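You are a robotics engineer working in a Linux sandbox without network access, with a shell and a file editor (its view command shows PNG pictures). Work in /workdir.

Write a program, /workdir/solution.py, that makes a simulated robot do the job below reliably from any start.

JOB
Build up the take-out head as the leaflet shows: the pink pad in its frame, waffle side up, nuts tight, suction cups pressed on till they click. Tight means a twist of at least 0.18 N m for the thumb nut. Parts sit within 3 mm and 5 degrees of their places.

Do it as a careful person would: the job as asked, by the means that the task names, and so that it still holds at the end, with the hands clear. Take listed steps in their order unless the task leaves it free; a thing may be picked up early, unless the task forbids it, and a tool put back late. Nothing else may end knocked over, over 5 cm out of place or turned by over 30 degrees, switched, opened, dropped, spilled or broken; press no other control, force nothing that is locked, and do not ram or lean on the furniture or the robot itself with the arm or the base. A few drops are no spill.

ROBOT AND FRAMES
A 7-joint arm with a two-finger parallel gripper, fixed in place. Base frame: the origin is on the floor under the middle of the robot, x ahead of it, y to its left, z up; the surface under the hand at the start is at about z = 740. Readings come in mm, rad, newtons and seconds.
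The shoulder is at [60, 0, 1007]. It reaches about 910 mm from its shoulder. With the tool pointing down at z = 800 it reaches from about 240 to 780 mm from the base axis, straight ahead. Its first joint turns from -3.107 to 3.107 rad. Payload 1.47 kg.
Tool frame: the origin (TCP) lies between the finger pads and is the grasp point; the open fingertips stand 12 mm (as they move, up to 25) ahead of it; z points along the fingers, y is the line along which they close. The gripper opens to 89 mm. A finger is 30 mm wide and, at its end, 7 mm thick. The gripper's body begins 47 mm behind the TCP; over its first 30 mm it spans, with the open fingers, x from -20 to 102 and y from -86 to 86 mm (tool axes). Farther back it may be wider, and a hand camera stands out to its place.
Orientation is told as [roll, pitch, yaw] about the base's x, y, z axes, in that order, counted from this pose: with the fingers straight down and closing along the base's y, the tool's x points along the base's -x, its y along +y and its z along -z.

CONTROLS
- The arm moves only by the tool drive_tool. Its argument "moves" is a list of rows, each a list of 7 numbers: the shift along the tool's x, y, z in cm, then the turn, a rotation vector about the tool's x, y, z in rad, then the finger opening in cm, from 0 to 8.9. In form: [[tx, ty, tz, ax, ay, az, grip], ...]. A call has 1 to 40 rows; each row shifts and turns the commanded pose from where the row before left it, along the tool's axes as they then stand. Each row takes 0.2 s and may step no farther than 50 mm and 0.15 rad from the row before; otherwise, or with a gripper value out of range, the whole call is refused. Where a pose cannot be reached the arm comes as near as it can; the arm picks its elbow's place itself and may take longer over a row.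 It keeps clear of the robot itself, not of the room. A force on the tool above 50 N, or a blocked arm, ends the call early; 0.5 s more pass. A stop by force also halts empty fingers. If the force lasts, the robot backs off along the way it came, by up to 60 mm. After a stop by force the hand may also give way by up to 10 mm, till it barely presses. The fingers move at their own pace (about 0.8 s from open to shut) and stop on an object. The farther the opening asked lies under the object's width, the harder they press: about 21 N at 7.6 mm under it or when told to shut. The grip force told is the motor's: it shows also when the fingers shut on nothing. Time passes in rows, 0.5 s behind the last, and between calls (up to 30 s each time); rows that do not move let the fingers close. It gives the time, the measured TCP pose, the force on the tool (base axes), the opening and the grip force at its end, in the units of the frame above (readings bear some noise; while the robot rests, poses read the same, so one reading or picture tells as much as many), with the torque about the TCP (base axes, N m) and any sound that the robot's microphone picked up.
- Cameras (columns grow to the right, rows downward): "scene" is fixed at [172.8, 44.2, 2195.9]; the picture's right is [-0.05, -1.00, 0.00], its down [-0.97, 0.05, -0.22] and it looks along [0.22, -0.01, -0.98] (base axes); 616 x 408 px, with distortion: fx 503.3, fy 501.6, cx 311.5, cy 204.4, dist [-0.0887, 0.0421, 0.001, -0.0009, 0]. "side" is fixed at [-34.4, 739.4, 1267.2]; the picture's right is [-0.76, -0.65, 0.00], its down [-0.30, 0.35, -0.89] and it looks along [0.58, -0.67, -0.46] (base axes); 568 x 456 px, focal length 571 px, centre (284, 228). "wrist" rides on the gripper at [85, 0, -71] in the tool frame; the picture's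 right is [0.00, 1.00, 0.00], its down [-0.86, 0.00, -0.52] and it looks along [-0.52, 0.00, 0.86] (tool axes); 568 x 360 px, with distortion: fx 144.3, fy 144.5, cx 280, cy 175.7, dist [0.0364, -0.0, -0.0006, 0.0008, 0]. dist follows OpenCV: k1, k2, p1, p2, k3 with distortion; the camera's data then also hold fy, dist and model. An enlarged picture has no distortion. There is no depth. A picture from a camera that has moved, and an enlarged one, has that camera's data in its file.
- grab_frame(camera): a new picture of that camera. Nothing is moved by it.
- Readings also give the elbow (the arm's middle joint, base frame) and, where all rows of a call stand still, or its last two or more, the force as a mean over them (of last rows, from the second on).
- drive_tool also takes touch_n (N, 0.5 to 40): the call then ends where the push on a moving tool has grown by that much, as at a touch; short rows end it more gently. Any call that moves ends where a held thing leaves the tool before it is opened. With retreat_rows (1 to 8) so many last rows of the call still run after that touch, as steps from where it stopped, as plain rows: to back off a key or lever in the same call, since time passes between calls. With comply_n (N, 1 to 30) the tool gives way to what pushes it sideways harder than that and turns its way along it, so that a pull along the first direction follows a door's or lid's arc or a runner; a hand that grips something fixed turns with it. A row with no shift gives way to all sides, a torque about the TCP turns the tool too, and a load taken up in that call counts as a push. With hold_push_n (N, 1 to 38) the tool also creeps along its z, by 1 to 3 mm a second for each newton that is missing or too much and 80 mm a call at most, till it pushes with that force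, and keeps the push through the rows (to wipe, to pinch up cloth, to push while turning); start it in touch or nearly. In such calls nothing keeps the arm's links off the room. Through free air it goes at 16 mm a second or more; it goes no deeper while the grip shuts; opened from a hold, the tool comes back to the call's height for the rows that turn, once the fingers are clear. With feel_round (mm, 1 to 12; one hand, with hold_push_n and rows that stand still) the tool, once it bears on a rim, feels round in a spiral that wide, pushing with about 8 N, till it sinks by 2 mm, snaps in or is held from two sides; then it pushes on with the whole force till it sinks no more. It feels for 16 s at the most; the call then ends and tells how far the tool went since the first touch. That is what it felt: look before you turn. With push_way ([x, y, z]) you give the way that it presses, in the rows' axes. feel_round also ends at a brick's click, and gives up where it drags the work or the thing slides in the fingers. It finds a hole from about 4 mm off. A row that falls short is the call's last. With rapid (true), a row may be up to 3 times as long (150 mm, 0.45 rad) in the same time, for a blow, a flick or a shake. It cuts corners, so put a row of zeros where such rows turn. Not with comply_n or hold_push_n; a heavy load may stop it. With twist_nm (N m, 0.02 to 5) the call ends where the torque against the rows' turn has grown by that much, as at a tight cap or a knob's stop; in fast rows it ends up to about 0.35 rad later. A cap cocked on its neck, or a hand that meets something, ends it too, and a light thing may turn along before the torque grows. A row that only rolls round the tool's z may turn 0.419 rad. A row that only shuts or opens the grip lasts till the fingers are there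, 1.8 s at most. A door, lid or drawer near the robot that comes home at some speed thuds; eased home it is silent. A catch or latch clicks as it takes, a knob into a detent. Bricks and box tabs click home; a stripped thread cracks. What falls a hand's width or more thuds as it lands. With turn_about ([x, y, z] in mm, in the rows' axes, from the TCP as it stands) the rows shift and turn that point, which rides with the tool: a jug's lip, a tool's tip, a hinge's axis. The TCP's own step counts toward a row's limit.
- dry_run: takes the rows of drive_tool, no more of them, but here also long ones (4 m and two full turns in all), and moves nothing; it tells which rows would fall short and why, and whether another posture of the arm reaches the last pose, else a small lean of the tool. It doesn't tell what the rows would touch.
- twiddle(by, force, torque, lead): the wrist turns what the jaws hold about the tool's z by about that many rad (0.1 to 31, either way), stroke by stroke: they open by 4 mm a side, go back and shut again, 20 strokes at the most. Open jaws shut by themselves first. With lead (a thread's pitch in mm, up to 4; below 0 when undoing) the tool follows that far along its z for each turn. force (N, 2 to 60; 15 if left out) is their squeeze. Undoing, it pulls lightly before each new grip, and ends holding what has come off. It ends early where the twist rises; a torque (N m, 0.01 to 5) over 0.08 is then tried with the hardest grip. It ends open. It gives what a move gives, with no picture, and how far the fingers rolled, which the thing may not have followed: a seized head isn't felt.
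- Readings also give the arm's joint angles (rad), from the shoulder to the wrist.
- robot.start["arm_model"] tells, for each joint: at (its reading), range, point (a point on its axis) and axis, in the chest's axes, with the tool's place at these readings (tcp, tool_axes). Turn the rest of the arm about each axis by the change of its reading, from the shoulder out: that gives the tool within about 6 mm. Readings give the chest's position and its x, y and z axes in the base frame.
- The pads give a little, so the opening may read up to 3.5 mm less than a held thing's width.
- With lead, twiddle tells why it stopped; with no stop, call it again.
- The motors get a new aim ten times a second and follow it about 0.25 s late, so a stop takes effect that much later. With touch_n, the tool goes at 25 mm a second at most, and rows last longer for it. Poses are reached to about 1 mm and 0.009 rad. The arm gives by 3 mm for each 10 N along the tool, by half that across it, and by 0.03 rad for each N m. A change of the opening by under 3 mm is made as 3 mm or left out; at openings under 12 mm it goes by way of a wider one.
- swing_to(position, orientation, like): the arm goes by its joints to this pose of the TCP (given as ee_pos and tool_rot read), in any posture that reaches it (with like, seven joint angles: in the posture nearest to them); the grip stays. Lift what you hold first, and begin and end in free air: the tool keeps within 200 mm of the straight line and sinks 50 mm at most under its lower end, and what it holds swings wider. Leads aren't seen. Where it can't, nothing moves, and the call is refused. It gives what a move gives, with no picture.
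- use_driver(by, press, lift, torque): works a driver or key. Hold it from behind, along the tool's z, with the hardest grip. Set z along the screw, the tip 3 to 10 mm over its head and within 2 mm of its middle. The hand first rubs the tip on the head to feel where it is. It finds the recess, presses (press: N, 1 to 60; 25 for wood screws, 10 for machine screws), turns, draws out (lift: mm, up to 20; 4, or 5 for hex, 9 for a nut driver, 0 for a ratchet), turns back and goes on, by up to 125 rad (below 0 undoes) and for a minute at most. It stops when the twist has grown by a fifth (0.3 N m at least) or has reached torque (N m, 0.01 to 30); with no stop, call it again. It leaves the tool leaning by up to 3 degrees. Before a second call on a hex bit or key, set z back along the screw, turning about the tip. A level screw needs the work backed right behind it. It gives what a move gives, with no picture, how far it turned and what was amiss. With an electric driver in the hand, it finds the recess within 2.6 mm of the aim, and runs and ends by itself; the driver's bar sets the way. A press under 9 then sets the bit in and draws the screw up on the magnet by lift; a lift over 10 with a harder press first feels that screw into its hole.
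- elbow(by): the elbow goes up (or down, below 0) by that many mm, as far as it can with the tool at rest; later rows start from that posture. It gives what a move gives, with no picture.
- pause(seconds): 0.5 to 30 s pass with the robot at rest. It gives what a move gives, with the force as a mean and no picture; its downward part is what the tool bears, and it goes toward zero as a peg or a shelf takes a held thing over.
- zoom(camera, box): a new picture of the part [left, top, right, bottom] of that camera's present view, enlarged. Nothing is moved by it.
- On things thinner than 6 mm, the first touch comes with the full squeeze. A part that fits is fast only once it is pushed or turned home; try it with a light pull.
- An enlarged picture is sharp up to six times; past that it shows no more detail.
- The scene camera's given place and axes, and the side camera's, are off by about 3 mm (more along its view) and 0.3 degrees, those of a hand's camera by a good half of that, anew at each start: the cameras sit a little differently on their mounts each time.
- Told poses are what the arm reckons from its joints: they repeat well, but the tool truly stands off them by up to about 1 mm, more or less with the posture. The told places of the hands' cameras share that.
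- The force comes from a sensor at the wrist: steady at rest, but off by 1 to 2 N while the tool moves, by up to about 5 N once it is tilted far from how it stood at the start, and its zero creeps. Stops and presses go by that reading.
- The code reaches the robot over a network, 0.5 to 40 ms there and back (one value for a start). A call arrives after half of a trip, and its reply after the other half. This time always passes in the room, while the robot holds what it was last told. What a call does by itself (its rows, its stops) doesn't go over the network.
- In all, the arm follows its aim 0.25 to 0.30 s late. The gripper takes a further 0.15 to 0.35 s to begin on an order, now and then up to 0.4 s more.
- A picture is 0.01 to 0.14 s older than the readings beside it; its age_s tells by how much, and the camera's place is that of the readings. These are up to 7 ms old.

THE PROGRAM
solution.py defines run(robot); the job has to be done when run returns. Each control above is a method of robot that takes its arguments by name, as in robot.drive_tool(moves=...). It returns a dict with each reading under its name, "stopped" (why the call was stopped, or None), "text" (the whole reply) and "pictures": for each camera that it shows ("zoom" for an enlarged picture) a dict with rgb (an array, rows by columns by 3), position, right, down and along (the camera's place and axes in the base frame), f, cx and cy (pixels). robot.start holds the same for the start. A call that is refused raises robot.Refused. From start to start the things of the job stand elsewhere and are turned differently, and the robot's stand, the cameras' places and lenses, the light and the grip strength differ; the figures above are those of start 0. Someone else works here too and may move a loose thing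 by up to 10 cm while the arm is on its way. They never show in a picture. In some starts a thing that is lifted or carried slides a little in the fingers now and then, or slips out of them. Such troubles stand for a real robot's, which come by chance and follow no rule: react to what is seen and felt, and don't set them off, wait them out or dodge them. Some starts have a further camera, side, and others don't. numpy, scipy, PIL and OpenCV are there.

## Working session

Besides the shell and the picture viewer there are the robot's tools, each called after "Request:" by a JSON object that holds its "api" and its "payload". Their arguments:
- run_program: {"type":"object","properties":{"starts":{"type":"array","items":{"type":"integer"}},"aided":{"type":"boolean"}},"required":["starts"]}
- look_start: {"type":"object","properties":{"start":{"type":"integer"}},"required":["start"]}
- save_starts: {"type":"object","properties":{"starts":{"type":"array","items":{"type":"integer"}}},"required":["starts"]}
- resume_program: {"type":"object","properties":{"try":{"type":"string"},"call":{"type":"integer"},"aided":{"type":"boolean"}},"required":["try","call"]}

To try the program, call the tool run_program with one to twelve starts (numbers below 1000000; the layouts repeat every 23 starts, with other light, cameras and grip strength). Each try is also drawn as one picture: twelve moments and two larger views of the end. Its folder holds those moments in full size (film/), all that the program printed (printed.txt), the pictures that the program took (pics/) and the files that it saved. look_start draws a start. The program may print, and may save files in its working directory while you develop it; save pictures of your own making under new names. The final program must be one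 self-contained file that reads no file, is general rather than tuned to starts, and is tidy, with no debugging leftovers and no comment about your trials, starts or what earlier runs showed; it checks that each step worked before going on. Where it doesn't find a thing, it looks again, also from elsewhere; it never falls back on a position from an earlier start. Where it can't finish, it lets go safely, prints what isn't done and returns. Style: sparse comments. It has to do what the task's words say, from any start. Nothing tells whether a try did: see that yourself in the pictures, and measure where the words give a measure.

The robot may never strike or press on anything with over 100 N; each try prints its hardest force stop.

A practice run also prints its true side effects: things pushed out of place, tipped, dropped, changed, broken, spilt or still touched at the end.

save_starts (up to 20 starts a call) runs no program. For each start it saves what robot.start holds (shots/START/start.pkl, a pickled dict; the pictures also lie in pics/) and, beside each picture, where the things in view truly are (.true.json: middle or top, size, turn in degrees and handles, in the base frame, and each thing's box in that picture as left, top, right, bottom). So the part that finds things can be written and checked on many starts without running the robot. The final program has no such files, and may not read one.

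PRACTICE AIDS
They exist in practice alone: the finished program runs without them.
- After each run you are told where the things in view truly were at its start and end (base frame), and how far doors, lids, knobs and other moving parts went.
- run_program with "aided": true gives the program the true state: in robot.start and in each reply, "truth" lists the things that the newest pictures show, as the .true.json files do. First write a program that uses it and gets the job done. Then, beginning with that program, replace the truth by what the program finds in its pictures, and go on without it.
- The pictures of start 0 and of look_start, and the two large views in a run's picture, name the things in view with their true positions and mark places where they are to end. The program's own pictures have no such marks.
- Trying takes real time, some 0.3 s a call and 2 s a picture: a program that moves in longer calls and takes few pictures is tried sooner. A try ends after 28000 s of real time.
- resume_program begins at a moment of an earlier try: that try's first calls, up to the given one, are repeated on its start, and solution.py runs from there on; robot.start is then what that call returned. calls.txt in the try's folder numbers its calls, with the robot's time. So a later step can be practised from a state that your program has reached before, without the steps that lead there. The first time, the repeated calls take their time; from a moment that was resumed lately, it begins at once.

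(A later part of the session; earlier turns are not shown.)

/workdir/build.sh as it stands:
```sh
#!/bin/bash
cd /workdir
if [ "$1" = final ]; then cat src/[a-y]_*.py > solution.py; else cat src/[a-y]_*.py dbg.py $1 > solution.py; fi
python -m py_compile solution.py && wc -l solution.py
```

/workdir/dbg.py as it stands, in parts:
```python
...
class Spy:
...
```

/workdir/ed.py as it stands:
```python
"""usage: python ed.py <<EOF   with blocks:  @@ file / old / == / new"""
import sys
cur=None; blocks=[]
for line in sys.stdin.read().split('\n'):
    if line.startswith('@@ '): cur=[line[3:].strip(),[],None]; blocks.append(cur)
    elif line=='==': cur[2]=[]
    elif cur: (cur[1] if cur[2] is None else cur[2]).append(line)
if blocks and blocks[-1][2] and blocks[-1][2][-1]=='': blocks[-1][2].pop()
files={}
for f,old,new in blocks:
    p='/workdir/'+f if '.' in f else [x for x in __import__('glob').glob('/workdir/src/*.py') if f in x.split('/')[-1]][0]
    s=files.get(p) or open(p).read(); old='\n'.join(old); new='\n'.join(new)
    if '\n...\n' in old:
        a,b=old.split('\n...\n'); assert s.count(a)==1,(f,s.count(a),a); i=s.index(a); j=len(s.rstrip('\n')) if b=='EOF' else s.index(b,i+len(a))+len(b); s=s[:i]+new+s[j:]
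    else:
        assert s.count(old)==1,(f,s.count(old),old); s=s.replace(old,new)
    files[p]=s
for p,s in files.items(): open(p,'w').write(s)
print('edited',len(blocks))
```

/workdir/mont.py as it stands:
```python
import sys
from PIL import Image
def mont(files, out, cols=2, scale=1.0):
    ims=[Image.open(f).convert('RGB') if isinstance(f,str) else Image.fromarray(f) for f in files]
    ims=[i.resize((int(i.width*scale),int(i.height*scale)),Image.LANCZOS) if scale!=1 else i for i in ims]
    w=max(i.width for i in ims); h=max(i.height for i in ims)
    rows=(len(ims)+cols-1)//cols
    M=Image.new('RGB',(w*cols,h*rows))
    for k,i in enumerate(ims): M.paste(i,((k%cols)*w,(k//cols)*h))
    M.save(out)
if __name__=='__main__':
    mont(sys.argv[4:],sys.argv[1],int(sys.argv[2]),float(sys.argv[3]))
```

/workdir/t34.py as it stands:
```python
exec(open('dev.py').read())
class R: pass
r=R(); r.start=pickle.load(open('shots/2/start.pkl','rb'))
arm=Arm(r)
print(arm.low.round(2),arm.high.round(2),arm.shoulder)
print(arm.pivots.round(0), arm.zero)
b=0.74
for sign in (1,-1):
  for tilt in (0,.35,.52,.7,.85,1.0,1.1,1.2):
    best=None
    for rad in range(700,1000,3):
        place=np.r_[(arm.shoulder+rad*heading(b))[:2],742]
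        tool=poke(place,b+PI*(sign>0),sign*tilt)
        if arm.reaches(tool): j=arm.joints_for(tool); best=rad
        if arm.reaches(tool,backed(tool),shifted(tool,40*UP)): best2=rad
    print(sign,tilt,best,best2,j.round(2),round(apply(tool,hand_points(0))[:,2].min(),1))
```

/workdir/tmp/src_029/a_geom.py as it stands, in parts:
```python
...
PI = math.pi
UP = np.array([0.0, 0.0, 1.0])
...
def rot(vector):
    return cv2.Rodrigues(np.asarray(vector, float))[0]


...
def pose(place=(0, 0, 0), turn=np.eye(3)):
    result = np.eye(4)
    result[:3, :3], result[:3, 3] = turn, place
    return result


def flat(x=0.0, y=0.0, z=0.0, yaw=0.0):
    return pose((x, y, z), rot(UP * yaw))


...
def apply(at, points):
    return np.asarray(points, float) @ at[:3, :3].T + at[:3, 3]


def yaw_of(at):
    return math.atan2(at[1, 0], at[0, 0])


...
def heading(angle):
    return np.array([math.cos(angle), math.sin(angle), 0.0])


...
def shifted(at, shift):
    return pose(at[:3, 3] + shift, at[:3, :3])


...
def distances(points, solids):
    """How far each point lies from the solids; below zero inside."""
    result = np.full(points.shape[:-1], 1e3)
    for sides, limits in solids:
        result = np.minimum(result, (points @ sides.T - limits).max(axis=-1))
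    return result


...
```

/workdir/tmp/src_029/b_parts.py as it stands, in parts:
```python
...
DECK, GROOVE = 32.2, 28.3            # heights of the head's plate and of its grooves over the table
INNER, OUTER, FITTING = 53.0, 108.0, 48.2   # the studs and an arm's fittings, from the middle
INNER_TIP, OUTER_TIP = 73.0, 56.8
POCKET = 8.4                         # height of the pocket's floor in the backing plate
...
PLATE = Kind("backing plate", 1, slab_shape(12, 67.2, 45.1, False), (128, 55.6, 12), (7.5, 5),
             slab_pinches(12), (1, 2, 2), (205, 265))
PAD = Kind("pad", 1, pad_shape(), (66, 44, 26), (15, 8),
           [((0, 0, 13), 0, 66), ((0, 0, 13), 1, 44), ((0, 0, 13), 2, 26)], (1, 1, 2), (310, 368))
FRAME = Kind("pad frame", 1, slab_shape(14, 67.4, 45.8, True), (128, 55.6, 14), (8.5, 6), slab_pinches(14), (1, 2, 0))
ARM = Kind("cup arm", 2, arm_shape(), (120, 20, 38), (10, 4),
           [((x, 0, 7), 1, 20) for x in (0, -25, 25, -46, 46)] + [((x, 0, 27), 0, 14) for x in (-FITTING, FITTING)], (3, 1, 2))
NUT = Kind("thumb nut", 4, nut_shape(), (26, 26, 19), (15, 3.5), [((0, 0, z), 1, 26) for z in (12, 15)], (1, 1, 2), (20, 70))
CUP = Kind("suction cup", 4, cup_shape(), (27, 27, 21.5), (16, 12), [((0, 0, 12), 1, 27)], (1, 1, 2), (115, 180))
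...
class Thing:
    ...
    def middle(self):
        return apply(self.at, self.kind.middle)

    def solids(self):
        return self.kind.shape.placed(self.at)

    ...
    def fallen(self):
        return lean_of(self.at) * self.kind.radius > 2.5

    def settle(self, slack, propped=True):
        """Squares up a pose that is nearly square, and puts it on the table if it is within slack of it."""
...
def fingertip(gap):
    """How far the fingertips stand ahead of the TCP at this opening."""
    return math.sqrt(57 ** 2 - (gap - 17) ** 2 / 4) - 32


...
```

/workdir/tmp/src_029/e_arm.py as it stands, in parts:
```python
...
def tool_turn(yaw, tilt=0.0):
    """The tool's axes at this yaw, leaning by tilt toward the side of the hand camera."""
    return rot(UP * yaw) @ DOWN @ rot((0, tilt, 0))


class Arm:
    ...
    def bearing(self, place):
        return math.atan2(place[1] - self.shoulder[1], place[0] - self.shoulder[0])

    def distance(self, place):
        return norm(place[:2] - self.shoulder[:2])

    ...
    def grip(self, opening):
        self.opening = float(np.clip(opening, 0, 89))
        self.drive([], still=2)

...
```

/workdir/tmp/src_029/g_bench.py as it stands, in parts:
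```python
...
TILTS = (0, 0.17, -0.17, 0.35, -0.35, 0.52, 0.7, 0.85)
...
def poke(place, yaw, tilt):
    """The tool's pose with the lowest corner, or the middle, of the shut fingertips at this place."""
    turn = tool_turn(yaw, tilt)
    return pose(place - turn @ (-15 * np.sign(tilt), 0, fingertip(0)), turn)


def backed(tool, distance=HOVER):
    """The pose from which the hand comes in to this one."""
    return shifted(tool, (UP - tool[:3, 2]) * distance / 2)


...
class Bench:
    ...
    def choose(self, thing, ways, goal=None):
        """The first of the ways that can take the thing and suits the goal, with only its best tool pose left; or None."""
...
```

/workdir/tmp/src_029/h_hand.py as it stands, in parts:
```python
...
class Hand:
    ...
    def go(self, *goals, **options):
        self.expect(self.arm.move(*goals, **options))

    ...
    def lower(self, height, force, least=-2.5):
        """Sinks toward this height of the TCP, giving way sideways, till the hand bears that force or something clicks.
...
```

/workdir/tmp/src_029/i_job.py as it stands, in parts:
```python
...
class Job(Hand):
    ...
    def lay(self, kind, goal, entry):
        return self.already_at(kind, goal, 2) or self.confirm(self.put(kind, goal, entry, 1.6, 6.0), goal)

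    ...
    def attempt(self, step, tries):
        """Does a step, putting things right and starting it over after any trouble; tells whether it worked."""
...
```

Request:
{"api": "save_starts", "payload": {"starts": [12,13,14,15,16,17,18,19,20,21,22]}}

```text
shots/12: start.pkl, pics/000_scene.true.json, pics/000_wrist.true.json, pics/000_side.true.json
shots/13: start.pkl, pics/000_scene.true.json, pics/000_wrist.true.json, pics/000_side.true.json
shots/14: start.pkl, pics/000_scene.true.json, pics/000_wrist.true.json, pics/000_side.true.json
shots/15: start.pkl, pics/000_scene.true.json, pics/000_wrist.true.json, pics/000_side.true.json
shots/16: start.pkl, pics/000_scene.true.json, pics/000_wrist.true.json, pics/000_side.true.json
shots/17: start.pkl, pics/000_scene.true.json, pics/000_wrist.true.json, pics/000_side.true.json
shots/18: start.pkl, pics/000_scene.true.json, pics/000_wrist.true.json, pics/000_side.true.json
shots/19: start.pkl, pics/000_scene.true.json, pics/000_wrist.true.json, pics/000_side.true.json
shots/20: start.pkl, pics/000_scene.true.json, pics/000_wrist.true.json, pics/000_side.true.json
shots/21: start.pkl, pics/000_scene.true.json, pics/000_wrist.true.json, pics/000_side.true.json
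shots/22: start.pkl, pics/000_scene.true.json, pics/000_wrist.true.json, pics/000_side.true.json
```

```bash
cd /workdir && export OMP_NUM_THREADS=1 && cat > t35.py <<'EOT'
exec(open('dev.py').read())
import sys
NAMES={'backing plate':PLATE,'pink waffle pad':PAD,'pad frame':FRAME,'cup arm':ARM,'thumb nut':NUT,'suction cup':CUP}
class R: pass
def layout(n):
    r=R(); r.start=pickle.load(open(f'shots/{n}/start.pkl','rb')); seen={}
    for f in glob.glob(f'shots/{n}/pics/*.true.json'):
        for t in json.load(open(f))['things']:
            if t['name'] in NAMES: seen[tuple(t['centre'])]=t
    return r,[Thing(NAMES[t['name']],flat(*t['centre'][:2],740,math.radians(t['yaw']+90*(t['size'][0]<t['size'][1])))) for t in seen.values()]
if __name__=='__main__':
  tot=collections.Counter(); bad=collections.Counter(); far=collections.defaultdict(list)
  for n in range(23):
    r,things=layout(n); arm=Arm(r); b=Bench(arm); b.loose=things
    for t in things:
        at0=t.at; far[t.kind.name].append(round(arm.distance(t.middle())))
        for a in np.arange(12)*PI/6:
            t.at=shifted(at0,85*heading(a)); tot[t.kind.name]+=1
            d=arm.distance(t.middle())
            if 300<d<825: continue
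            saved=b.loose; b.loose=[t]
            if not (b.choose(t,b.handles) or b.choose(t,any_ways)):
                bad[t.kind.name]+=1; print(n,t.kind.name,t.middle()[:2].round(),round(d),'rel yaw',round(math.degrees(yaw_of(t.at)-arm.bearing(t.middle()))%180),flush=True)
            b.loose=saved
        t.at=at0
  for k in tot: print(k,bad[k],tot[k],sorted(far[k])[:2],sorted(far[k])[-8:])
EOT
timeout 560 python t35.py
```

```text
0 cup arm [ 928. -218.] 895 rel yaw 99
0 cup arm [ 917. -261.] 895 rel yaw 102
2 pad frame [730. 595.] 896 rel yaw 33
2 pad frame [719. 638.] 916 rel yaw 31
2 pad frame [688. 669.] 917 rel yaw 28
2 pad frame [645. 680.] 897 rel yaw 26
7 pad frame [900. 377.] 921 rel yaw 166
7 pad frame [889. 420.] 929 rel yaw 163
7 pad frame [858. 451.] 916 rel yaw 161
9 pad frame [868. 438.] 919 rel yaw 11
9 pad frame [857. 480.] 930 rel yaw 8
9 pad frame [826. 512.] 921 rel yaw 5
10 cup arm [ 832. -525.] 934 rel yaw 178
10 cup arm [ 864. -494.] 943 rel yaw 176
14 pad frame [837. 470.] 908 rel yaw 40
14 pad frame [826. 512.] 921 rel yaw 37
14 pad frame [794. 544.] 914 rel yaw 34
14 pad frame [752. 555.] 887 rel yaw 32
16 thumb nut [ 937. -161.] 892 rel yaw 173
16 thumb nut [ 926. -204.] 889 rel yaw 176
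17 pad [751. 548.] 881 rel yaw 124
17 pad [720. 579.] 877 rel yaw 121
17 pad frame [861. 447.] 917 rel yaw 78
17 pad frame [850. 490.] 929 rel yaw 75
17 pad frame [818. 521.] 920 rel yaw 73
17 pad frame [776. 532.] 892 rel yaw 70
17 pad frame [850. 404.] 887 rel yaw 80
18 pad frame [810. 470.] 885 rel yaw 129
22 thumb nut [ 953. -138.] 904 rel yaw 1
22 thumb nut [942. -96.] 887 rel yaw 178
22 thumb nut [ 942. -181.] 900 rel yaw 4
backing plate 0 276 [396, 430] [615, 629, 655, 667, 672, 686, 714, 724]
pad 2 276 [349, 499] [730, 733, 734, 751, 758, 775, 779, 797]
pad frame 20 276 [618, 659] [796, 798, 800, 834, 836, 844, 844, 845]
cup arm 4 552 [305, 372] [679, 692, 739, 754, 765, 775, 813, 858]
thumb nut 5 1104 [342, 370] [741, 752, 763, 765, 769, 795, 808, 820]
suction cup 0 1104 [270, 345] [721, 724, 729, 738, 741, 743, 744, 750]
```

```bash
cd /workdir && for r in 015 019 021 024 025 026 027 028 029; do for d in runs/${r}_start*; do f=$d/printed.txt; grep -H -m1 "wasn't where\|wasn't caught" $f; done; done | sed 's/printed.txt//' | awk '{print $1,$3,$4,$5,$6}' | head -70
```

```text
runs/015_start23/:suction the suction cup wasn't
runs/015_start3/:pad the pad frame wasn't
runs/015_start4/:nut an arm: the thumb
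runs/015_start5/:backing the backing plate wasn't
runs/015_start7/:room the arms: the thumb
runs/015_start9/:backing the backing plate wasn't
runs/019_start26/:Trouble: pad wasn't where it
runs/019_start7/:Trouble: suction cup wasn't where
runs/021_start24/:Trouble: suction cup wasn't where
runs/021_start33/:Trouble: suction cup wasn't where
runs/021_start34/:Trouble: thumb nut wasn't where
runs/021_start46/:Trouble: cup arm wasn't where
runs/021_start49/:Trouble: suction cup wasn't where
runs/021_start53/:Trouble: suction cup wasn't where
runs/024_start1/:Trouble: thumb nut wasn't where
runs/024_start10/:Trouble: suction cup wasn't caught
runs/024_start11/:Trouble: backing plate wasn't where
runs/024_start2/:Trouble: pad wasn't where it
runs/024_start4/:Trouble: suction cup wasn't where
runs/024_start5/:Trouble: suction cup wasn't where
runs/024_start6/:Trouble: thumb nut wasn't where
runs/024_start7/:Trouble: pad frame wasn't where
runs/024_start9/:Trouble: pad wasn't where it
runs/025_start23/:Trouble: suction cup wasn't where
runs/025_start27/:Trouble: suction cup wasn't where
runs/025_start28/:Trouble: pad wasn't where it
runs/025_start29/:Trouble: pad wasn't where it
runs/025_start48/:Trouble: backing plate wasn't where
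runs/026_start15/:Trouble: pad wasn't where it
runs/026_start19/:Trouble: suction cup wasn't where
runs/026_start22/:Trouble: pad frame wasn't where
runs/027_start1012/:Trouble: cup arm wasn't where
runs/027_start1015/:Trouble: cup arm wasn't where
runs/027_start1016/:Trouble: pad frame wasn't where
runs/027_start1017/:Trouble: suction cup wasn't where
runs/027_start1020/:Trouble: suction cup wasn't where
runs/027_start1021/:Trouble: cup arm wasn't where
runs/028_start13/:Trouble: cup arm wasn't where
runs/028_start15/:Trouble: pad frame wasn't where
runs/028_start16/:Trouble: thumb nut wasn't where
runs/028_start18/:Trouble: suction cup wasn't where
runs/028_start22/:Trouble: cup arm wasn't where
runs/028_start36/:Trouble: thumb nut wasn't where
runs/029_start1014/:Trouble: pad frame wasn't where
runs/029_start1019/:Trouble: backing plate wasn't where
runs/029_start1021/:Trouble: suction cup wasn't where
runs/029_start19/:Trouble: suction cup wasn't where
runs/029_start63/:Trouble: cup arm wasn't where
```

```bash
cd /workdir && export OMP_NUM_THREADS=1 && sed -i 's/(0,.35,.52,.7,.85,1.0,1.1,1.2)/(.7,.75,.78,.8,.82,.85)/; s/for sign in (1,-1)/for sign in (1,)/; s/range(700,1000,3)/range(800,900,1)/' t34.py && python t34.py | tail -6; cat explib.py | head -40; sed -n 108,140p runs/029_start1014/log.txt | cut -c1-200; sed -n 125,135p runs/029_start1014/calls.txt | cut -c1-150; cat src/f_eyes.py | sed -n 1,50p
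```

```text
1 0.7 862 862 [ 0.74  1.49  0.    0.5  -0.    0.45  0.  ] 741.7
1 0.75 868 868 [ 0.74  1.5   0.    0.52 -0.    0.37  0.  ] 741.7
1 0.78 871 871 [ 0.74  1.5   0.    0.54 -0.    0.33  0.  ] 741.6
1 0.8 873 873 [ 0.74  1.5   0.    0.54 -0.    0.3   0.  ] 741.6
1 0.82 875 873 [ 0.74  1.51  0.    0.54 -0.    0.27  0.  ] 741.6
1 0.85 878 873 [ 0.74  1.53  0.    0.53 -0.    0.23  0.  ] 741.6
import math, pickle, time
import numpy as np, cv2
from scipy.spatial.transform import Rotation
DOWN=np.diag([-1.,1,-1])
def rot(v): return cv2.Rodrigues(np.asarray(v,float))[0]
def rotvec(R): return Rotation.from_matrix(R).as_rotvec()
def rz(a): return rot([0,0,a])
def wrap(a): return (a+math.pi)%(2*math.pi)-math.pi
def tool_R(yaw,tilt=0.): return rz(yaw)@DOWN@rot([0,tilt,0])
class Kin:
    def __init__(s,start):
        m=start['arm_model']; o=np.array(start['chest position'])
        s.q0=np.array(m['at']); s.lo,s.hi=np.array(m['range']).T
        s.pts=np.array(m['point'])+o; a=np.array(m['axis']); s.axes=a/np.linalg.norm(a,axis=1)[:,None]
        s.p0=np.array(m['tcp'])+o; s.R0=Rotation.from_matrix(np.array(m['tool_axes']).T).as_matrix(); s.sh=s.pts[0]
    def fk(s,q):
        R=np.eye(3); t=np.zeros(3); P=[];A=[]
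        for d,pt,ax in zip(q-s.q0,s.pts,s.axes):
            P.append(R@pt+t); A.append(R@ax); Q=rot(ax*d); t=t+R@(pt-Q@pt); R=R@Q
        return R@s.p0+t,R@s.R0,np.array(P),np.array(A)
    def az(s,p): return math.atan2(p[1]-s.sh[1],p[0]-s.sh[0])
    def ik(s,p,R):
        a=s.az(p); yaw=math.atan2(-R[1,1]*0-R[0,1],R[1,1])
        q=np.array([a,.3,0,1.8,0,1.,wrap(a-yaw-math.pi)]); free=[0,1,3,4,5,6]
        for _ in range(60):
            pp,RR,P,A=s.fk(q); e=np.r_[(p-pp)/300,rotvec(R@RR.T)]
            if np.abs(e).max()<3e-4:
                q[6]=wrap(q[6]); return q
            J=np.vstack([np.cross(A,pp-P).T/300,A.T])[:,free]
            d=np.linalg.solve(J.T@J+1e-4*np.eye(6),J.T@e); q[free]+=d*min(1,.4/np.abs(d).max())
        return None
class H:
    def __init__(s,robot):
        s.r=robot; s.last=robot.start; s.k=Kin(robot.start); s.sync(); s.g=s.last['finger_gap']; s.log=[]; s.quiet=False
    def meas(s): return np.array(s.last['ee_pos']),Rotation.from_euler('xyz',s.last['tool_rot']).as_matrix()@DOWN
    def sync(s): s.p,s.R=s.meas()
    def split(s,p,R):
        ax=np.cross([0,0,-1.],R[:,2]); n=np.linalg.norm(ax); tv=ax*(math.asin(min(n,1))/n if n>1e-9 else 1)
        Y=rot(-tv)@R; return tv,(math.atan2(-Y[0,1],Y[1,1])-s.k.az(p))%(2*math.pi)
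    def swing(s,p,R):
EXAMINE <pad [620.9 220.5 780.3 y1.567 l0.000]> [620.7 220.0 780.6 y1.570 l0.000] -> ([620.8 220.4 780.5 y1.566 l0.003] 0.81)
LAY pad frame [620.1 219.8 784.2 y1.570 l0.000] 28.8
CLEAR
PICK <pad frame [644.8 592.5 740.0 y1.304 l0.000]> [620.1 219.8 784.2 y1.570 l0.000]
  #80 dr 24  t129 634.5 555.7 885.1 | -0.0 0.52 -1.84 F 0.6 -0.9 0.1 Mz 0.03 g 64.4 0.0 q3 0.39  
  #81 el 0 by=150 t130 634.5 555.6 884.8 | -0.0 0.52 -1.84 F 0.7 -1.2 -0.2 Mz 0.05 g 64.4 0.0 q3 0.39  
  #82 dr 5  t131 634.8 555.5 813.5 | -0.0 0.52 -1.84 F 0.6 -1.0 -0.7 Mz 0.03 g 64.4 0.1 q3 0.39  
  #83 zoom wrist pic 24
EXAMINE <pad frame [644.8 592.5 740.0 y1.304 l0.000]> [644.8 592.5 740.0 y1.304 l0.000] -> ([654.7 592.8 740.0 y1.402 l0.000] 0.01)
TROUBLE in lay the pad frame wasn't where it had been
CLEAR_HAND
  #84 dr 2  t133 634.9 555.5 813.8 | -0.0 0.52 -1.84 F 0.6 -1.0 -0.6 Mz 0.03 g 70.4 0.1 q3 0.39  
  #85 dr 4  t134 632.1 548.6 840.3 | -0.0 0.52 -1.84 F 0.3 -1.4 0.2 Mz 0.03 g 70.4 0.0 q3 0.4  
  #86 dr 2  t136 632.6 548.5 885.3 | -0.0 0.52 -1.84 F 0.7 -0.9 -0.5 Mz 0.04 g 70.4 0.0 q3 0.4  
FIND_LOST
SEARCH pad frame [644.79, 592.54, 746.99]
  #87 dr 5  t138 588.9 535.9 912.8 | 0.01 0.3 -2.35 F 0.2 -1.3 -0.2 Mz 0.05 g 30.4 0.1 q3 0.13  
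  #88 dr 3  t139 589.1 535.7 912.5 | 0.01 0.3 -2.35 F 0.4 -1.3 -0.3 Mz 0.05 g 30.4 0.0 q3 0.13  
  #89 zoom wrist pic 25
UPDATE . -> .
LOOSE cup(697,-204,740) cup(760,162,740) cup(750,-34,740) cup(777,97,740) nut(638,-198,740) nut(546,77,740) nut(668,-99,740) nut(423,75,740) arm(514,-48,740) arm(700,77,740) *frame(727,603,740)
IDENTIFY pad frame [726.75, 603.49, 747.07]
  #90 dr 3  t145 607.9 496.7 928.2 | -0.01 0.6 -2.4 F 0.4 -1.4 -0.7 Mz 0.09 g 30.4 0.0 q3 0.12  
  #91 dr 3  t146 608.4 496.1 928.7 | -0.0 0.6 -2.4 F 0.7 -1.6 0.0 Mz 0.12 g 30.4 0.0 q3 0.11  
  #92 zoom wrist pic 26
LOCATE 1 <pad frame [724.5 602.4 745.4 y1.226 l0.059]> up [-0.06, -0.01, 1.0] worth 1.75 next (<pad frame [724.3 602.0 746.5 y1.226 l0.098]> 1.72) (<pad frame [724.9 603.3 742.3 y1.238 l0.103]> 1.67) 
CLEAR
FETCH <pad frame [724.5 602.8 745.4 y1.226 l0.000]>
PICK <pad frame [724.5 602.8 745.4 y1.226 l0.000]>
APPROACH <pad frame [724.5 602.8 745.4 y1.226 l0.000]> . -> None
DRAG <pad frame [724.5 602.8 745.4 y1.226 l0.000]>
APPROACH <pad frame [724.5 602.8 745.4 y1.226 l0.000]> . -> None
CLEAR_HAND
125 238.7 s zoom
126 245.2 s drive_tool
127 247.2 s drive_tool
128 247.2 s zoom
129 258.6 s drive_tool
130 260.1 s drive_tool
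131 260.9 s drive_tool
132 262.6 s drive_tool
133 263.8 s drive_tool
134 263.9 s zoom
135 270.1 s drive_tool

# ---------------------------------------------------------------- the cameras

class Eyes:
    def __init__(self, robot, arm):
        self.robot, self.arm = robot, arm
        self.lenses = robot.start["pictures"]
        self.mount = inverse(arm.at) @ camera_pose(self.lenses["wrist"])
        self.scene = camera_pose(self.lenses["scene"])

    def camera(self, name):
        return self.arm.at @ self.mount if name == "wrist" else self.scene

    def whole_pixels(self, camera, points):
        """Where the points lie in a camera's whole picture."""
        lens = self.lenses[camera]
        seen = apply(inverse(self.camera(camera)), points)
        seen[:, 2] = np.maximum(seen[:, 2], 0.4 * np.linalg.norm(seen[:, :2], axis=1))
        inner = np.array([[lens["f"], 0, lens["cx"]], [0, lens.get("fy", lens["f"]), lens["cy"]], [0, 0, 1]])
        return cv2.projectPoints(seen, np.zeros(3), np.zeros(3), inner, np.array(lens.get("dist", np.zeros(5)), float))[0][:, 0]

    def zoom(self, camera, low, high):
        size = np.array(self.lenses[camera]["rgb"].shape[1::-1], float)
        half = size / 2 * np.clip(((high - low) / size).max(), 1 / 6, 0.98)
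        middle = np.clip((low + high) / 2, half, size - half)
        reply = self.robot.zoom(camera=camera, box=[*(middle - half).tolist(), *(middle + half).tolist()])
        covers = hand_shape(self.arm.gap).placed(self.arm.at) if camera == "wrist" else ()
        return View(reply["pictures"]["zoom"], self.camera(camera), covers)

    def look(self, points, margin=10.0, camera="wrist"):
        """An enlarged picture that shows the points and the margin round them."""
        around = np.vstack([np.reshape(points, (-1, 3)) + (i, j, 0) for i in (-margin, margin) for j in (-margin, margin)])
        pixels = np.clip(self.whole_pixels(camera, around), 0, self.lenses[camera]["rgb"].shape[1::-1])
        return self.zoom(camera, pixels.min(axis=0), pixels.max(axis=0))

    def calibrate(self, views, head):
        """Fits the hand camera's place on the hand, and the head's pose, to views of the head."""
        tools = [view.at @ inverse(self.mount) for view in views]
        fits = [fit(view, HEAD, head, (16, 16, 0, 0, 0, 0.03), (10, 10, 0.1, 0, 0, 0.03)) for view in views]
        good = [(tool, at) for tool, (at, match, _) in zip(tools, fits) if match > 0.55]
        if len(good) < 4:
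            raise Trouble("the head doesn't match its pictures")
        rates = np.vstack([np.c_[np.eye(2), -tool[:2, :2]] for tool, _ in good])
        x, y, *offset = np.linalg.lstsq(rates, np.concatenate([at[:2, 3] for _, at in good]), rcond=None)[0]
        head, mount = flat(x, y, TABLE, np.median([yaw_of(at) for _, at in good])), shifted(self.mount, (*offset, 0))

        def head_at(values):
            return nudged(head, np.r_[values[:3], 0, 0, values[3]])

        def sight(view, tool):
```

```bash
cd /workdir && grep -n "DRAG" runs/028_start19/log.txt | head; awk '/DRAG/{c++} c>=1 && n<28 {print; n++}' runs/028_start19/log.txt | cut -c1-220; grep -c DRAG runs/02[4-9]_start*/log.txt | grep -v ":0"
```

```text
83:DRAG <pad [727.5 395.7 740.0 y1.995 l0.000]>
122:DRAG <pad [733.5 279.6 740.0 y1.930 l0.000]>
DRAG <pad [727.5 395.7 740.0 y1.995 l0.000]>
  #58 dr 13  t100 724.8 395.4 884.2 | 0.01 0.35 3.08 F -0.5 0.3 -0.3 Mz 0.0 g 0.0 22.8 q3 0.03  
  #59 dr 4  t101 725.1 396.3 841.4 | -0.01 0.35 3.07 F -0.6 0.4 0.3 Mz -0.01 g 0.0 22.9 q3 0.03  
  #60 zoom wrist pic 20
EXAMINE <pad [727.5 395.7 740.0 y1.995 l0.000]> [727.5 395.7 740.0 y1.995 l0.000] -> ([726.4 395.0 740.1 y1.994 l0.000] 0.91)
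  #61 dr 1  t104 727.9 395.6 827.0 | -0.0 0.36 3.08 F -0.5 0.2 0.3 Mz 0.0 g 0.0 22.2 q3 0.02  
APPROACH <pad [726.4 395.0 740.1 y1.994 l0.000]> . -> Way([732.1 394.6 794.1 y-0.065 l0.350] 0 None)
  #62 dr 5 touch_n=5 t108 731.2 394.7 803.2 | -0.0 0.36 3.08 F -0.6 0.1 0.3 Mz 0.01 g 0.0 22.9 q3 0.02  
  #63 dr 6 touch_n=3.5 t109 731.3 395.1 793.4 | -0.0 0.35 3.08 F -0.8 0.2 1.2 Mz -0.01 g 0.0 22.6 q3 0.02 TOUCH 
  #64 dr 2  t111 730.2 394.5 793.5 | -0.0 0.36 3.08 F -0.1 1.0 2.0 Mz -0.01 g 0.0 23.0 q3 0.02  
  #65 dr 3  t112 730.2 394.6 793.3 | -0.0 0.36 3.08 F -1.7 -0.2 4.7 Mz -0.01 g 0.0 22.3 q3 0.02  
  #66 dr 3  t113 730.2 394.6 793.2 | -0.0 0.36 3.08 F -2.9 -0.9 6.0 Mz 0.0 g 0.0 21.1 q3 0.02  
LOWER 793.13 5.0 -> 0.07
  #67 dr 40 touch_n=14 t120 729.7 255.9 793.5 | 0.0 0.35 3.08 F -1.5 -0.8 2.9 Mz -0.01 g 0.0 21.7 q3 0.02 stopped in row 31: the force on the tool passed its limit at 50 N (the readings are from after the stop); the comm
  #68 dr 1  t121 730.1 258.4 793.5 | -0.01 0.35 3.08 F -0.2 -1.6 2.6 Mz 0.01 g 0.0 23.1 q3 0.02  
  #69 dr 2  t122 729.4 260.0 793.5 | -0.01 0.35 3.08 F -0.9 -0.6 1.5 Mz -0.01 g 0.0 23.0 q3 0.02  
  #70 dr 4  t123 721.0 260.4 838.5 | -0.01 0.35 3.08 F -0.6 0.3 0.3 Mz -0.02 g 0.0 22.3 q3 0.03  
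SEARCH pad [726.38, 256.27, 753.1]
  #71 dr 5  t125 702.1 260.9 909.4 | -0.01 0.01 2.99 F 0.3 0.5 -0.5 Mz 0.0 g 30.0 0.1 q3 0.11  
  #72 dr 3  t126 702.1 260.0 910.3 | -0.01 0.0 2.99 F 0.1 0.2 0.1 Mz -0.01 g 30.0 0.1 q3 0.11  
  #73 zoom wrist pic 21
UPDATE . -> .
LOOSE cup(524,344,740) cup(538,76,740) cup(410,9,740) cup(748,103,740) nut(720,-30,740) nut(641,-105,740) nut(450,-88,740) nut(689,87,740) frame(634,552,740) arm(455,322,740) arm(609,-15,740) *pad(734,280,740)
IDENTIFY pad [733.99, 279.64, 752.92]
  #74 dr 6  t133 676.8 338.6 924.8 | -0.0 0.3 2.33 F 0.1 0.0 -0.3 Mz 0.02 g 30.0 0.1 q3 -0.11  
  #75 dr 3  t135 676.2 339.8 922.9 | 0.0 0.3 2.34 F 0.0 -0.1 -0.1 Mz 0.03 g 30.0 0.1 q3 -0.11  
  #76 zoom wrist pic 22
  #77 dr 5  t136 653.2 296.3 924.1 | 0.0 0.3 2.93 F -0.6 0.6 0.2 Mz -0.02 g 30.0 0.0 q3 0.01  
runs/024_start0/log.txt:1
runs/024_start1/log.txt:14
runs/024_start5/log.txt:4
runs/024_start8/log.txt:1
runs/025_start23/log.txt:1
runs/025_start28/log.txt:1
runs/025_start31/log.txt:1
runs/025_start48/log.txt:2
runs/028_start13/log.txt:1
runs/028_start14/log.txt:1
runs/028_start15/log.txt:3
runs/028_start17/log.txt:10
runs/028_start19/log.txt:2
runs/028_start36/log.txt:18
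runs/029_start1012/log.txt:1
runs/029_start1014/log.txt:14
runs/029_start1021/log.txt:1
runs/029_start36/log.txt:1
runs/029_start40/log.txt:1
runs/029_start63/log.txt:3
```

```bash
cd /workdir && export OMP_NUM_THREADS=1 && python ed.py <<'EOT'
@@ bench
Way = collections.namedtuple("Way", "tools opening parked")
==
Way = collections.namedtuple("Way", "tools opening parked")

# A way to drag a part, with the force by which the fingertips press on it.
Handle = collections.namedtuple("Handle", "tools opening press")
@@ bench
    def handles(self, thing):
...
            yield Way(tools, 24 if hooked is ARM else 0, None)
==
    def handles(self, thing):
        """The ways to drag a part: by a fitting of an arm, in a slab's recess, or else by pressing on its top."""
        kind, tilts = None if thing.fallen() else thing.kind, [tilt for tilt in TILTS if tilt >= 0]
        yaws = self.arm.bearing(thing.middle()) + PI + np.arange(-8, 9) * 0.3
        spots = [[point for point, _, _ in thing.kind.pinches[-2:]]]
        if kind is ARM:
            for tilt in tilts:
                tips = [apply(thing.at, (x, 0, 17 + 11 * math.tan(min(tilt, 0.7)))) for x in (-FITTING, FITTING)]
                turns = [tool_turn(yaw, tilt) for yaw in yaws]
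                yield Handle([pose(tip - turn[:, 2] * fingertip(14), turn) for turn in turns for tip in tips], 24, 0)
            return
        if kind in (PLATE, FRAME):
            floor, press = (POCKET, 2) if kind is PLATE else (2, 0)
            for tilt in tilts:
                tips = [apply(thing.at, (x, 0, floor)) for x in ((0, -12, 12) if tilt > 0.6 else (0,))]
                lead = max(0, 15 - 19 * tilt) * (tilt > 0)
                yield Handle([poke(tip + lead * heading(yaw), yaw, tilt) for yaw in yaws for tip in tips], 0, press)
            spots.append(list(itertools.product((-58, 58), (-20, 0, 20), [5])))
        for points, tilt in itertools.product(spots, tilts):
            rays = [apply(thing.at, point) + np.outer(np.arange(130), UP) for point in points]
            tops = [ray[distances(ray, thing.solids()) < 0.5][-1] for ray in rays]
            yield Handle([poke(top, yaw, tilt) for yaw in yaws for top in tops], 0, 5)
@@ hand
        if thing.kind in (FRAME, ARM) and not thing.fallen():
...
            self.lower(tool[2, 3] - 1, 2.0 if thing.kind is PLATE else 5.0, -6)
==
        if way.press:
            self.go(backed(tool, 8), step=5, touch_n=5)
            self.lower(tool[2, 3] - 1, way.press, -6)
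        else:
            self.go(tool, step=5, touch_n=5)
            arm.grip(0)
@@ hand
        self.bench.loose.append(thing.settle(5, propped))
==
        self.bench.loose.append(thing.settle(5 if propped else 9, propped))
EOT
diff -r src tmp/src_029 | head -90; timeout 500 python t35.py
```

```text
edited 4
diff -r src/g_bench.py tmp/src_029/g_bench.py
14,16d13
< # A way to drag a part, with the force by which the fingertips press on it.
< Handle = collections.namedtuple("Handle", "tools opening press")
< 
203,222c200,215
<         kind, tilts = None if thing.fallen() else thing.kind, [tilt for tilt in TILTS if tilt >= 0]
<         yaws = self.arm.bearing(thing.middle()) + PI + np.arange(-8, 9) * 0.3
<         spots = [[point for point, _, _ in thing.kind.pinches[-2:]]]
<         if kind is ARM:
<             for tilt in tilts:
<                 tips = [apply(thing.at, (x, 0, 17 + 11 * math.tan(min(tilt, 0.7)))) for x in (-FITTING, FITTING)]
<                 turns = [tool_turn(yaw, tilt) for yaw in yaws]
<                 yield Handle([pose(tip - turn[:, 2] * fingertip(14), turn) for turn in turns for tip in tips], 24, 0)
<             return
<         if kind in (PLATE, FRAME):
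<             floor, press = (POCKET, 2) if kind is PLATE else (2, 0)
<             for tilt in tilts:
<                 tips = [apply(thing.at, (x, 0, floor)) for x in ((0, -12, 12) if tilt > 0.6 else (0,))]
<                 lead = max(0, 15 - 19 * tilt) * (tilt > 0)
<                 yield Handle([poke(tip + lead * heading(yaw), yaw, tilt) for yaw in yaws for tip in tips], 0, press)
<             spots.append(list(itertools.product((-58, 58), (-20, 0, 20), [5])))
<         for points, tilt in itertools.product(spots, tilts):
<             rays = [apply(thing.at, point) + np.outer(np.arange(130), UP) for point in points]
<             tops = [ray[distances(ray, thing.solids()) < 0.5][-1] for ray in rays]
<             yield Handle([poke(top, yaw, tilt) for yaw in yaws for top in tops], 0, 5)
---
>         hooked = None if thing.fallen() else thing.kind
>         rays = [apply(thing.at, point) + np.outer(np.arange(130), UP) for point, _, _ in thing.kind.pinches[-2:]]
>         tops = [ray[distances(ray, thing.solids()) < 0.5][-1] for ray in rays]
>         for tilt in (tilt for tilt in TILTS if tilt >= 0):
>             tools = []
>             for yaw in self.arm.bearing(thing.middle()) + PI + np.arange(-8, 9) * 0.3:
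>                 if hooked is ARM:
>                     turn, height = tool_turn(yaw, tilt), 17 + 11 * math.tan(min(tilt, 0.7))
>                     tools += [pose(apply(thing.at, (x, 0, height)) - turn[:, 2] * fingertip(14), turn)
>                               for x in (-FITTING, FITTING)]
>                 elif hooked in (PLATE, FRAME):
>                     floor, lead = POCKET if hooked is PLATE else 2, heading(yaw) * max(0, 15 - 19 * tilt) * (tilt > 0)
>                     tools += [poke(apply(thing.at, (x, 0, floor)) + lead, yaw, tilt) for x in ((0, -12, 12) if tilt > 0.6 else (0,))]
>                 else:
>                     tools += [poke(top, yaw, tilt) for top in tops]
>             yield Way(tools, 24 if hooked is ARM else 0, None)
diff -r src/h_hand.py tmp/src_029/h_hand.py
108c108
<         self.bench.loose.append(thing.settle(5 if propped else 9, propped))
---
>         self.bench.loose.append(thing.settle(5, propped))
250,253c250
<         if way.press:
<             self.go(backed(tool, 8), step=5, touch_n=5)
<             self.lower(tool[2, 3] - 1, way.press, -6)
<         else:
---
>         if thing.kind in (FRAME, ARM) and not thing.fallen():
255a253,255
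>         else:
>             self.go(backed(tool, 8), step=5, touch_n=5)
>             self.lower(tool[2, 3] - 1, 2.0 if thing.kind is PLATE else 5.0, -6)
0 cup arm [ 928. -218.] 895 rel yaw 99
0 cup arm [ 917. -261.] 895 rel yaw 102
10 cup arm [ 832. -525.] 934 rel yaw 178
10 cup arm [ 864. -494.] 943 rel yaw 176
16 thumb nut [ 937. -161.] 892 rel yaw 173
16 thumb nut [ 926. -204.] 889 rel yaw 176
17 pad [751. 548.] 881 rel yaw 124
17 pad [720. 579.] 877 rel yaw 121
17 pad frame [861. 447.] 917 rel yaw 78
17 pad frame [850. 490.] 929 rel yaw 75
17 pad frame [818. 521.] 920 rel yaw 73
22 thumb nut [ 953. -138.] 904 rel yaw 1
22 thumb nut [942. -96.] 887 rel yaw 178
22 thumb nut [ 942. -181.] 900 rel yaw 4
backing plate 0 276 [396, 430] [615, 629, 655, 667, 672, 686, 714, 724]
pad 2 276 [349, 499] [730, 733, 734, 751, 758, 775, 779, 797]
pad frame 3 276 [618, 659] [796, 798, 800, 834, 836, 844, 844, 845]
cup arm 4 552 [305, 372] [679, 692, 739, 754, 765, 775, 813, 858]
thumb nut 5 1104 [342, 370] [741, 752, 763, 765, 769, 795, 808, 820]
suction cup 0 1104 [270, 345] [721, 724, 729, 738, 741, 743, 744, 750]
```

```bash
cd /workdir && export OMP_NUM_THREADS=1 && python ed.py <<'EOT'
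@@ bench
            spots.append(list(itertools.product((-58, 58), (-20, 0, 20), [5])))
==
        if kind in (PLATE, FRAME, PAD):
            spots.append([(i * (kind.length / 2 - 6), j * (kind.width / 2 - 8), 5) for i in (-1, 1) for j in (-1, 0, 1)])
EOT
grep -n "MOUNT\|CALIBRATE\|FIND_LEAFLET" runs/029_start1014/log.txt; python - <<'EOT'
import pickle
s=pickle.load(open('/workdir/shots/2/start.pkl','rb'))
print(s.keys()); print(s['arm_model']); print(s['chest position'])
EOT
```

```text
edited 1
16:FIND_LEAFLET . -> True
41:CALIBRATE . [619.1 222.9 740.0 y1.575 l0.000] -> [620.1 219.8 740.0 y1.570 l0.000]
42:MOUNT [84.41, -0.04, -71.27] [-42.8, -42.82, 153.03]
dict_keys(['stopped', 'text', 'time', 'ee_pos', 'tool_rot', 'contact_force', 'moment', 'finger_gap', 'gripper_force', 'joint angles', 'elbow', 'chest position', 'chest axes', 'pictures', 'arm_model'])
{'at': [0.92118, -0.53006, 0.00157, 2.38115, 0.0014, 1.29119, -2.21849], 'range': [[-3.05433, 3.05433], [-2.02458, 2.05949], [-3.05433, 3.05433], [-0.05236, 3.15905], [-3.05433, 3.05433], [-1.65806, 3.10669], [-3.05433, 3.05433]], 'point': [[60.0, 0.0, 0.0], [60.0, 0.0, 0.0], [-29.6, -118.0, 252.8], [-2.3, -81.8, 279.3], [209.4, 197.6, 259.0], [209.4, 197.6, 259.0], [255.3, 258.1, 162.0]], 'axis': [[0.0, 0.0, 1.0], [-0.7963, 0.6049, 0.0], [-0.3058, -0.4026, 0.8628], [-0.7971, 0.6039, -0.0008], [0.5805, 0.7658, -0.2767], [-0.7969, 0.6042, 0.0005], [-0.0009, -0.0003, -1.0]], 'slides': [False, False, False, False, False, False, False], 'tcp': [255.1, 258.1, 12.2], 'tool_axes': [[-1.0, 0.001, 0.0009], [0.001, 1.0, -0.0003], [-0.0009, -0.0003, -1.0]]}
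[0.1, 0.2, 1007.1]
```

Request:
{"api": "save_starts", "payload": {"starts": [1014]}}

```text
shots/1014: start.pkl, pics/000_scene.true.json, pics/000_wrist.true.json, pics/000_side.true.json
```

```bash
cd /workdir && export OMP_NUM_THREADS=1 && python - <<'EOT'
import pickle
s=pickle.load(open('/workdir/shots/1014/start.pkl','rb'))
open('exp_far.py','w').write(f'''
def run(robot):
    spy = Spy(robot)
    start = dict(robot.start)
    start['arm_model'] = {s['arm_model']!r}
    start['chest position'] = {s['chest position']!r}
    start['pictures'] = {{c: robot.grab_frame(camera=c)['pictures'][c] for c in ('scene', 'wrist')}}
    spy.start = start
    job = Job(spy); b = job.bench
    job.eyes.mount = pose((84.41, -0.04, -71.27), rot(np.array([-42.8, -42.82, 153.03]) / 100))
    b.head = flat(620.1, 219.8, 740, 1.570)
    b.built = [Thing(PLATE, flat(620.5, 220, 772.2, 1.57)), Thing(PAD, flat(620.8, 220.4, 780.5, 1.566))]
    b.loose = [Thing(CUP, flat(*p, 740)) for p in ((697,-204),(760,162),(750,-34),(777,97))] + [Thing(NUT, flat(*p, 740)) for p in ((638,-198),(546,77),(668,-99),(423,75))]
    b.loose += [Thing(ARM, flat(514,-48,740,1.57)), Thing(ARM, flat(700,77,740,1.31)), Thing(FRAME, flat(644.8, 592.5, 740, 1.304))]
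    print(job.attempt(lambda: job.lay(FRAME, b.head @ flat(z=DECK + 12), INNER_TIP - DECK - 12), 6))
''')
EOT
./build.sh exp_far.py; sed -n 80,88p runs/029_start1014/calls.txt
```

```text
1885 solution.py
80 128.6 s drive_tool
81 129.5 s elbow
82 131.1 s drive_tool
83 131.1 s zoom
84 133.1 s drive_tool
85 134.4 s drive_tool
86 135.6 s drive_tool
87 137.6 s drive_tool
88 138.8 s drive_tool
```

Request:
{"api": "resume_program", "payload": {"try": "029_start1014", "call": 86}}

```text
start 1014: the program ran to its end; ended at 279 s after 77 calls; force stops 0; side effects: none; picture: runs/032_start1014/film.png
truly, at the start (base frame, mm): backing plate middle [455.0, 171.0, 746.0], turned -161.0 degrees; pink waffle pad middle [495.0, 274.0, 753.0], turned -8.0 degrees; pad frame middle [645.0, 595.0, 747.0], turned 75.0 degrees; cup arm middle [701.0, 76.0, 759.0], turned -15.0 degrees; cup arm middle [513.0, -49.0, 759.0], turned 0.0 degrees; thumb nut middle [638.0, -200.0, 749.0], turned 99.0 degrees; suction cup middle [778.0, 97.0, 751.0], turned -110.0 degrees; thumb nut middle [668.0, -102.0, 749.0], turned -29.0 degrees; suction cup middle [751.0, -36.0, 751.0], turned 98.0 degrees; thumb nut middle [545.0, 77.0, 749.0], turned 86.0 degrees; suction cup middle [697.0, -207.0, 751.0], turned -62.0 degrees; thumb nut middle [422.0, 76.0, 749.0], turned -150.0 degrees; suction cup middle [761.0, 162.0, 751.0], turned -155.0 degrees
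truly, at the end (base frame, mm): backing plate middle [620.0, 220.0, 778.0], turned -90.0 degrees; pink waffle pad middle [620.0, 220.0, 793.0], turned -90.0 degrees; pad frame middle [620.0, 220.0, 791.0], turned 90.0 degrees; cup arm middle [701.0, 76.0, 759.0], turned -15.0 degrees; cup arm middle [513.0, -49.0, 759.0], turned 0.0 degrees; thumb nut middle [638.0, -200.0, 749.0], turned 99.0 degrees; suction cup middle [778.0, 97.0, 751.0], turned -110.0 degrees; thumb nut middle [668.0, -102.0, 749.0], turned -29.0 degrees; suction cup middle [751.0, -36.0, 751.0], turned 98.0 degrees; thumb nut middle [545.0, 77.0, 749.0], turned 86.0 degrees; suction cup middle [697.0, -207.0, 751.0], turned -62.0 degrees; thumb nut middle [422.0, 76.0, 749.0], turned -150.0 degrees; suction cup middle [761.0, 162.0, 751.0], turned -155.0 degrees; leaflet middle [941.0, 272.0, 873.0], turned -99.0 degrees
Trouble: the pad frame wasn't where it had been.
True
```

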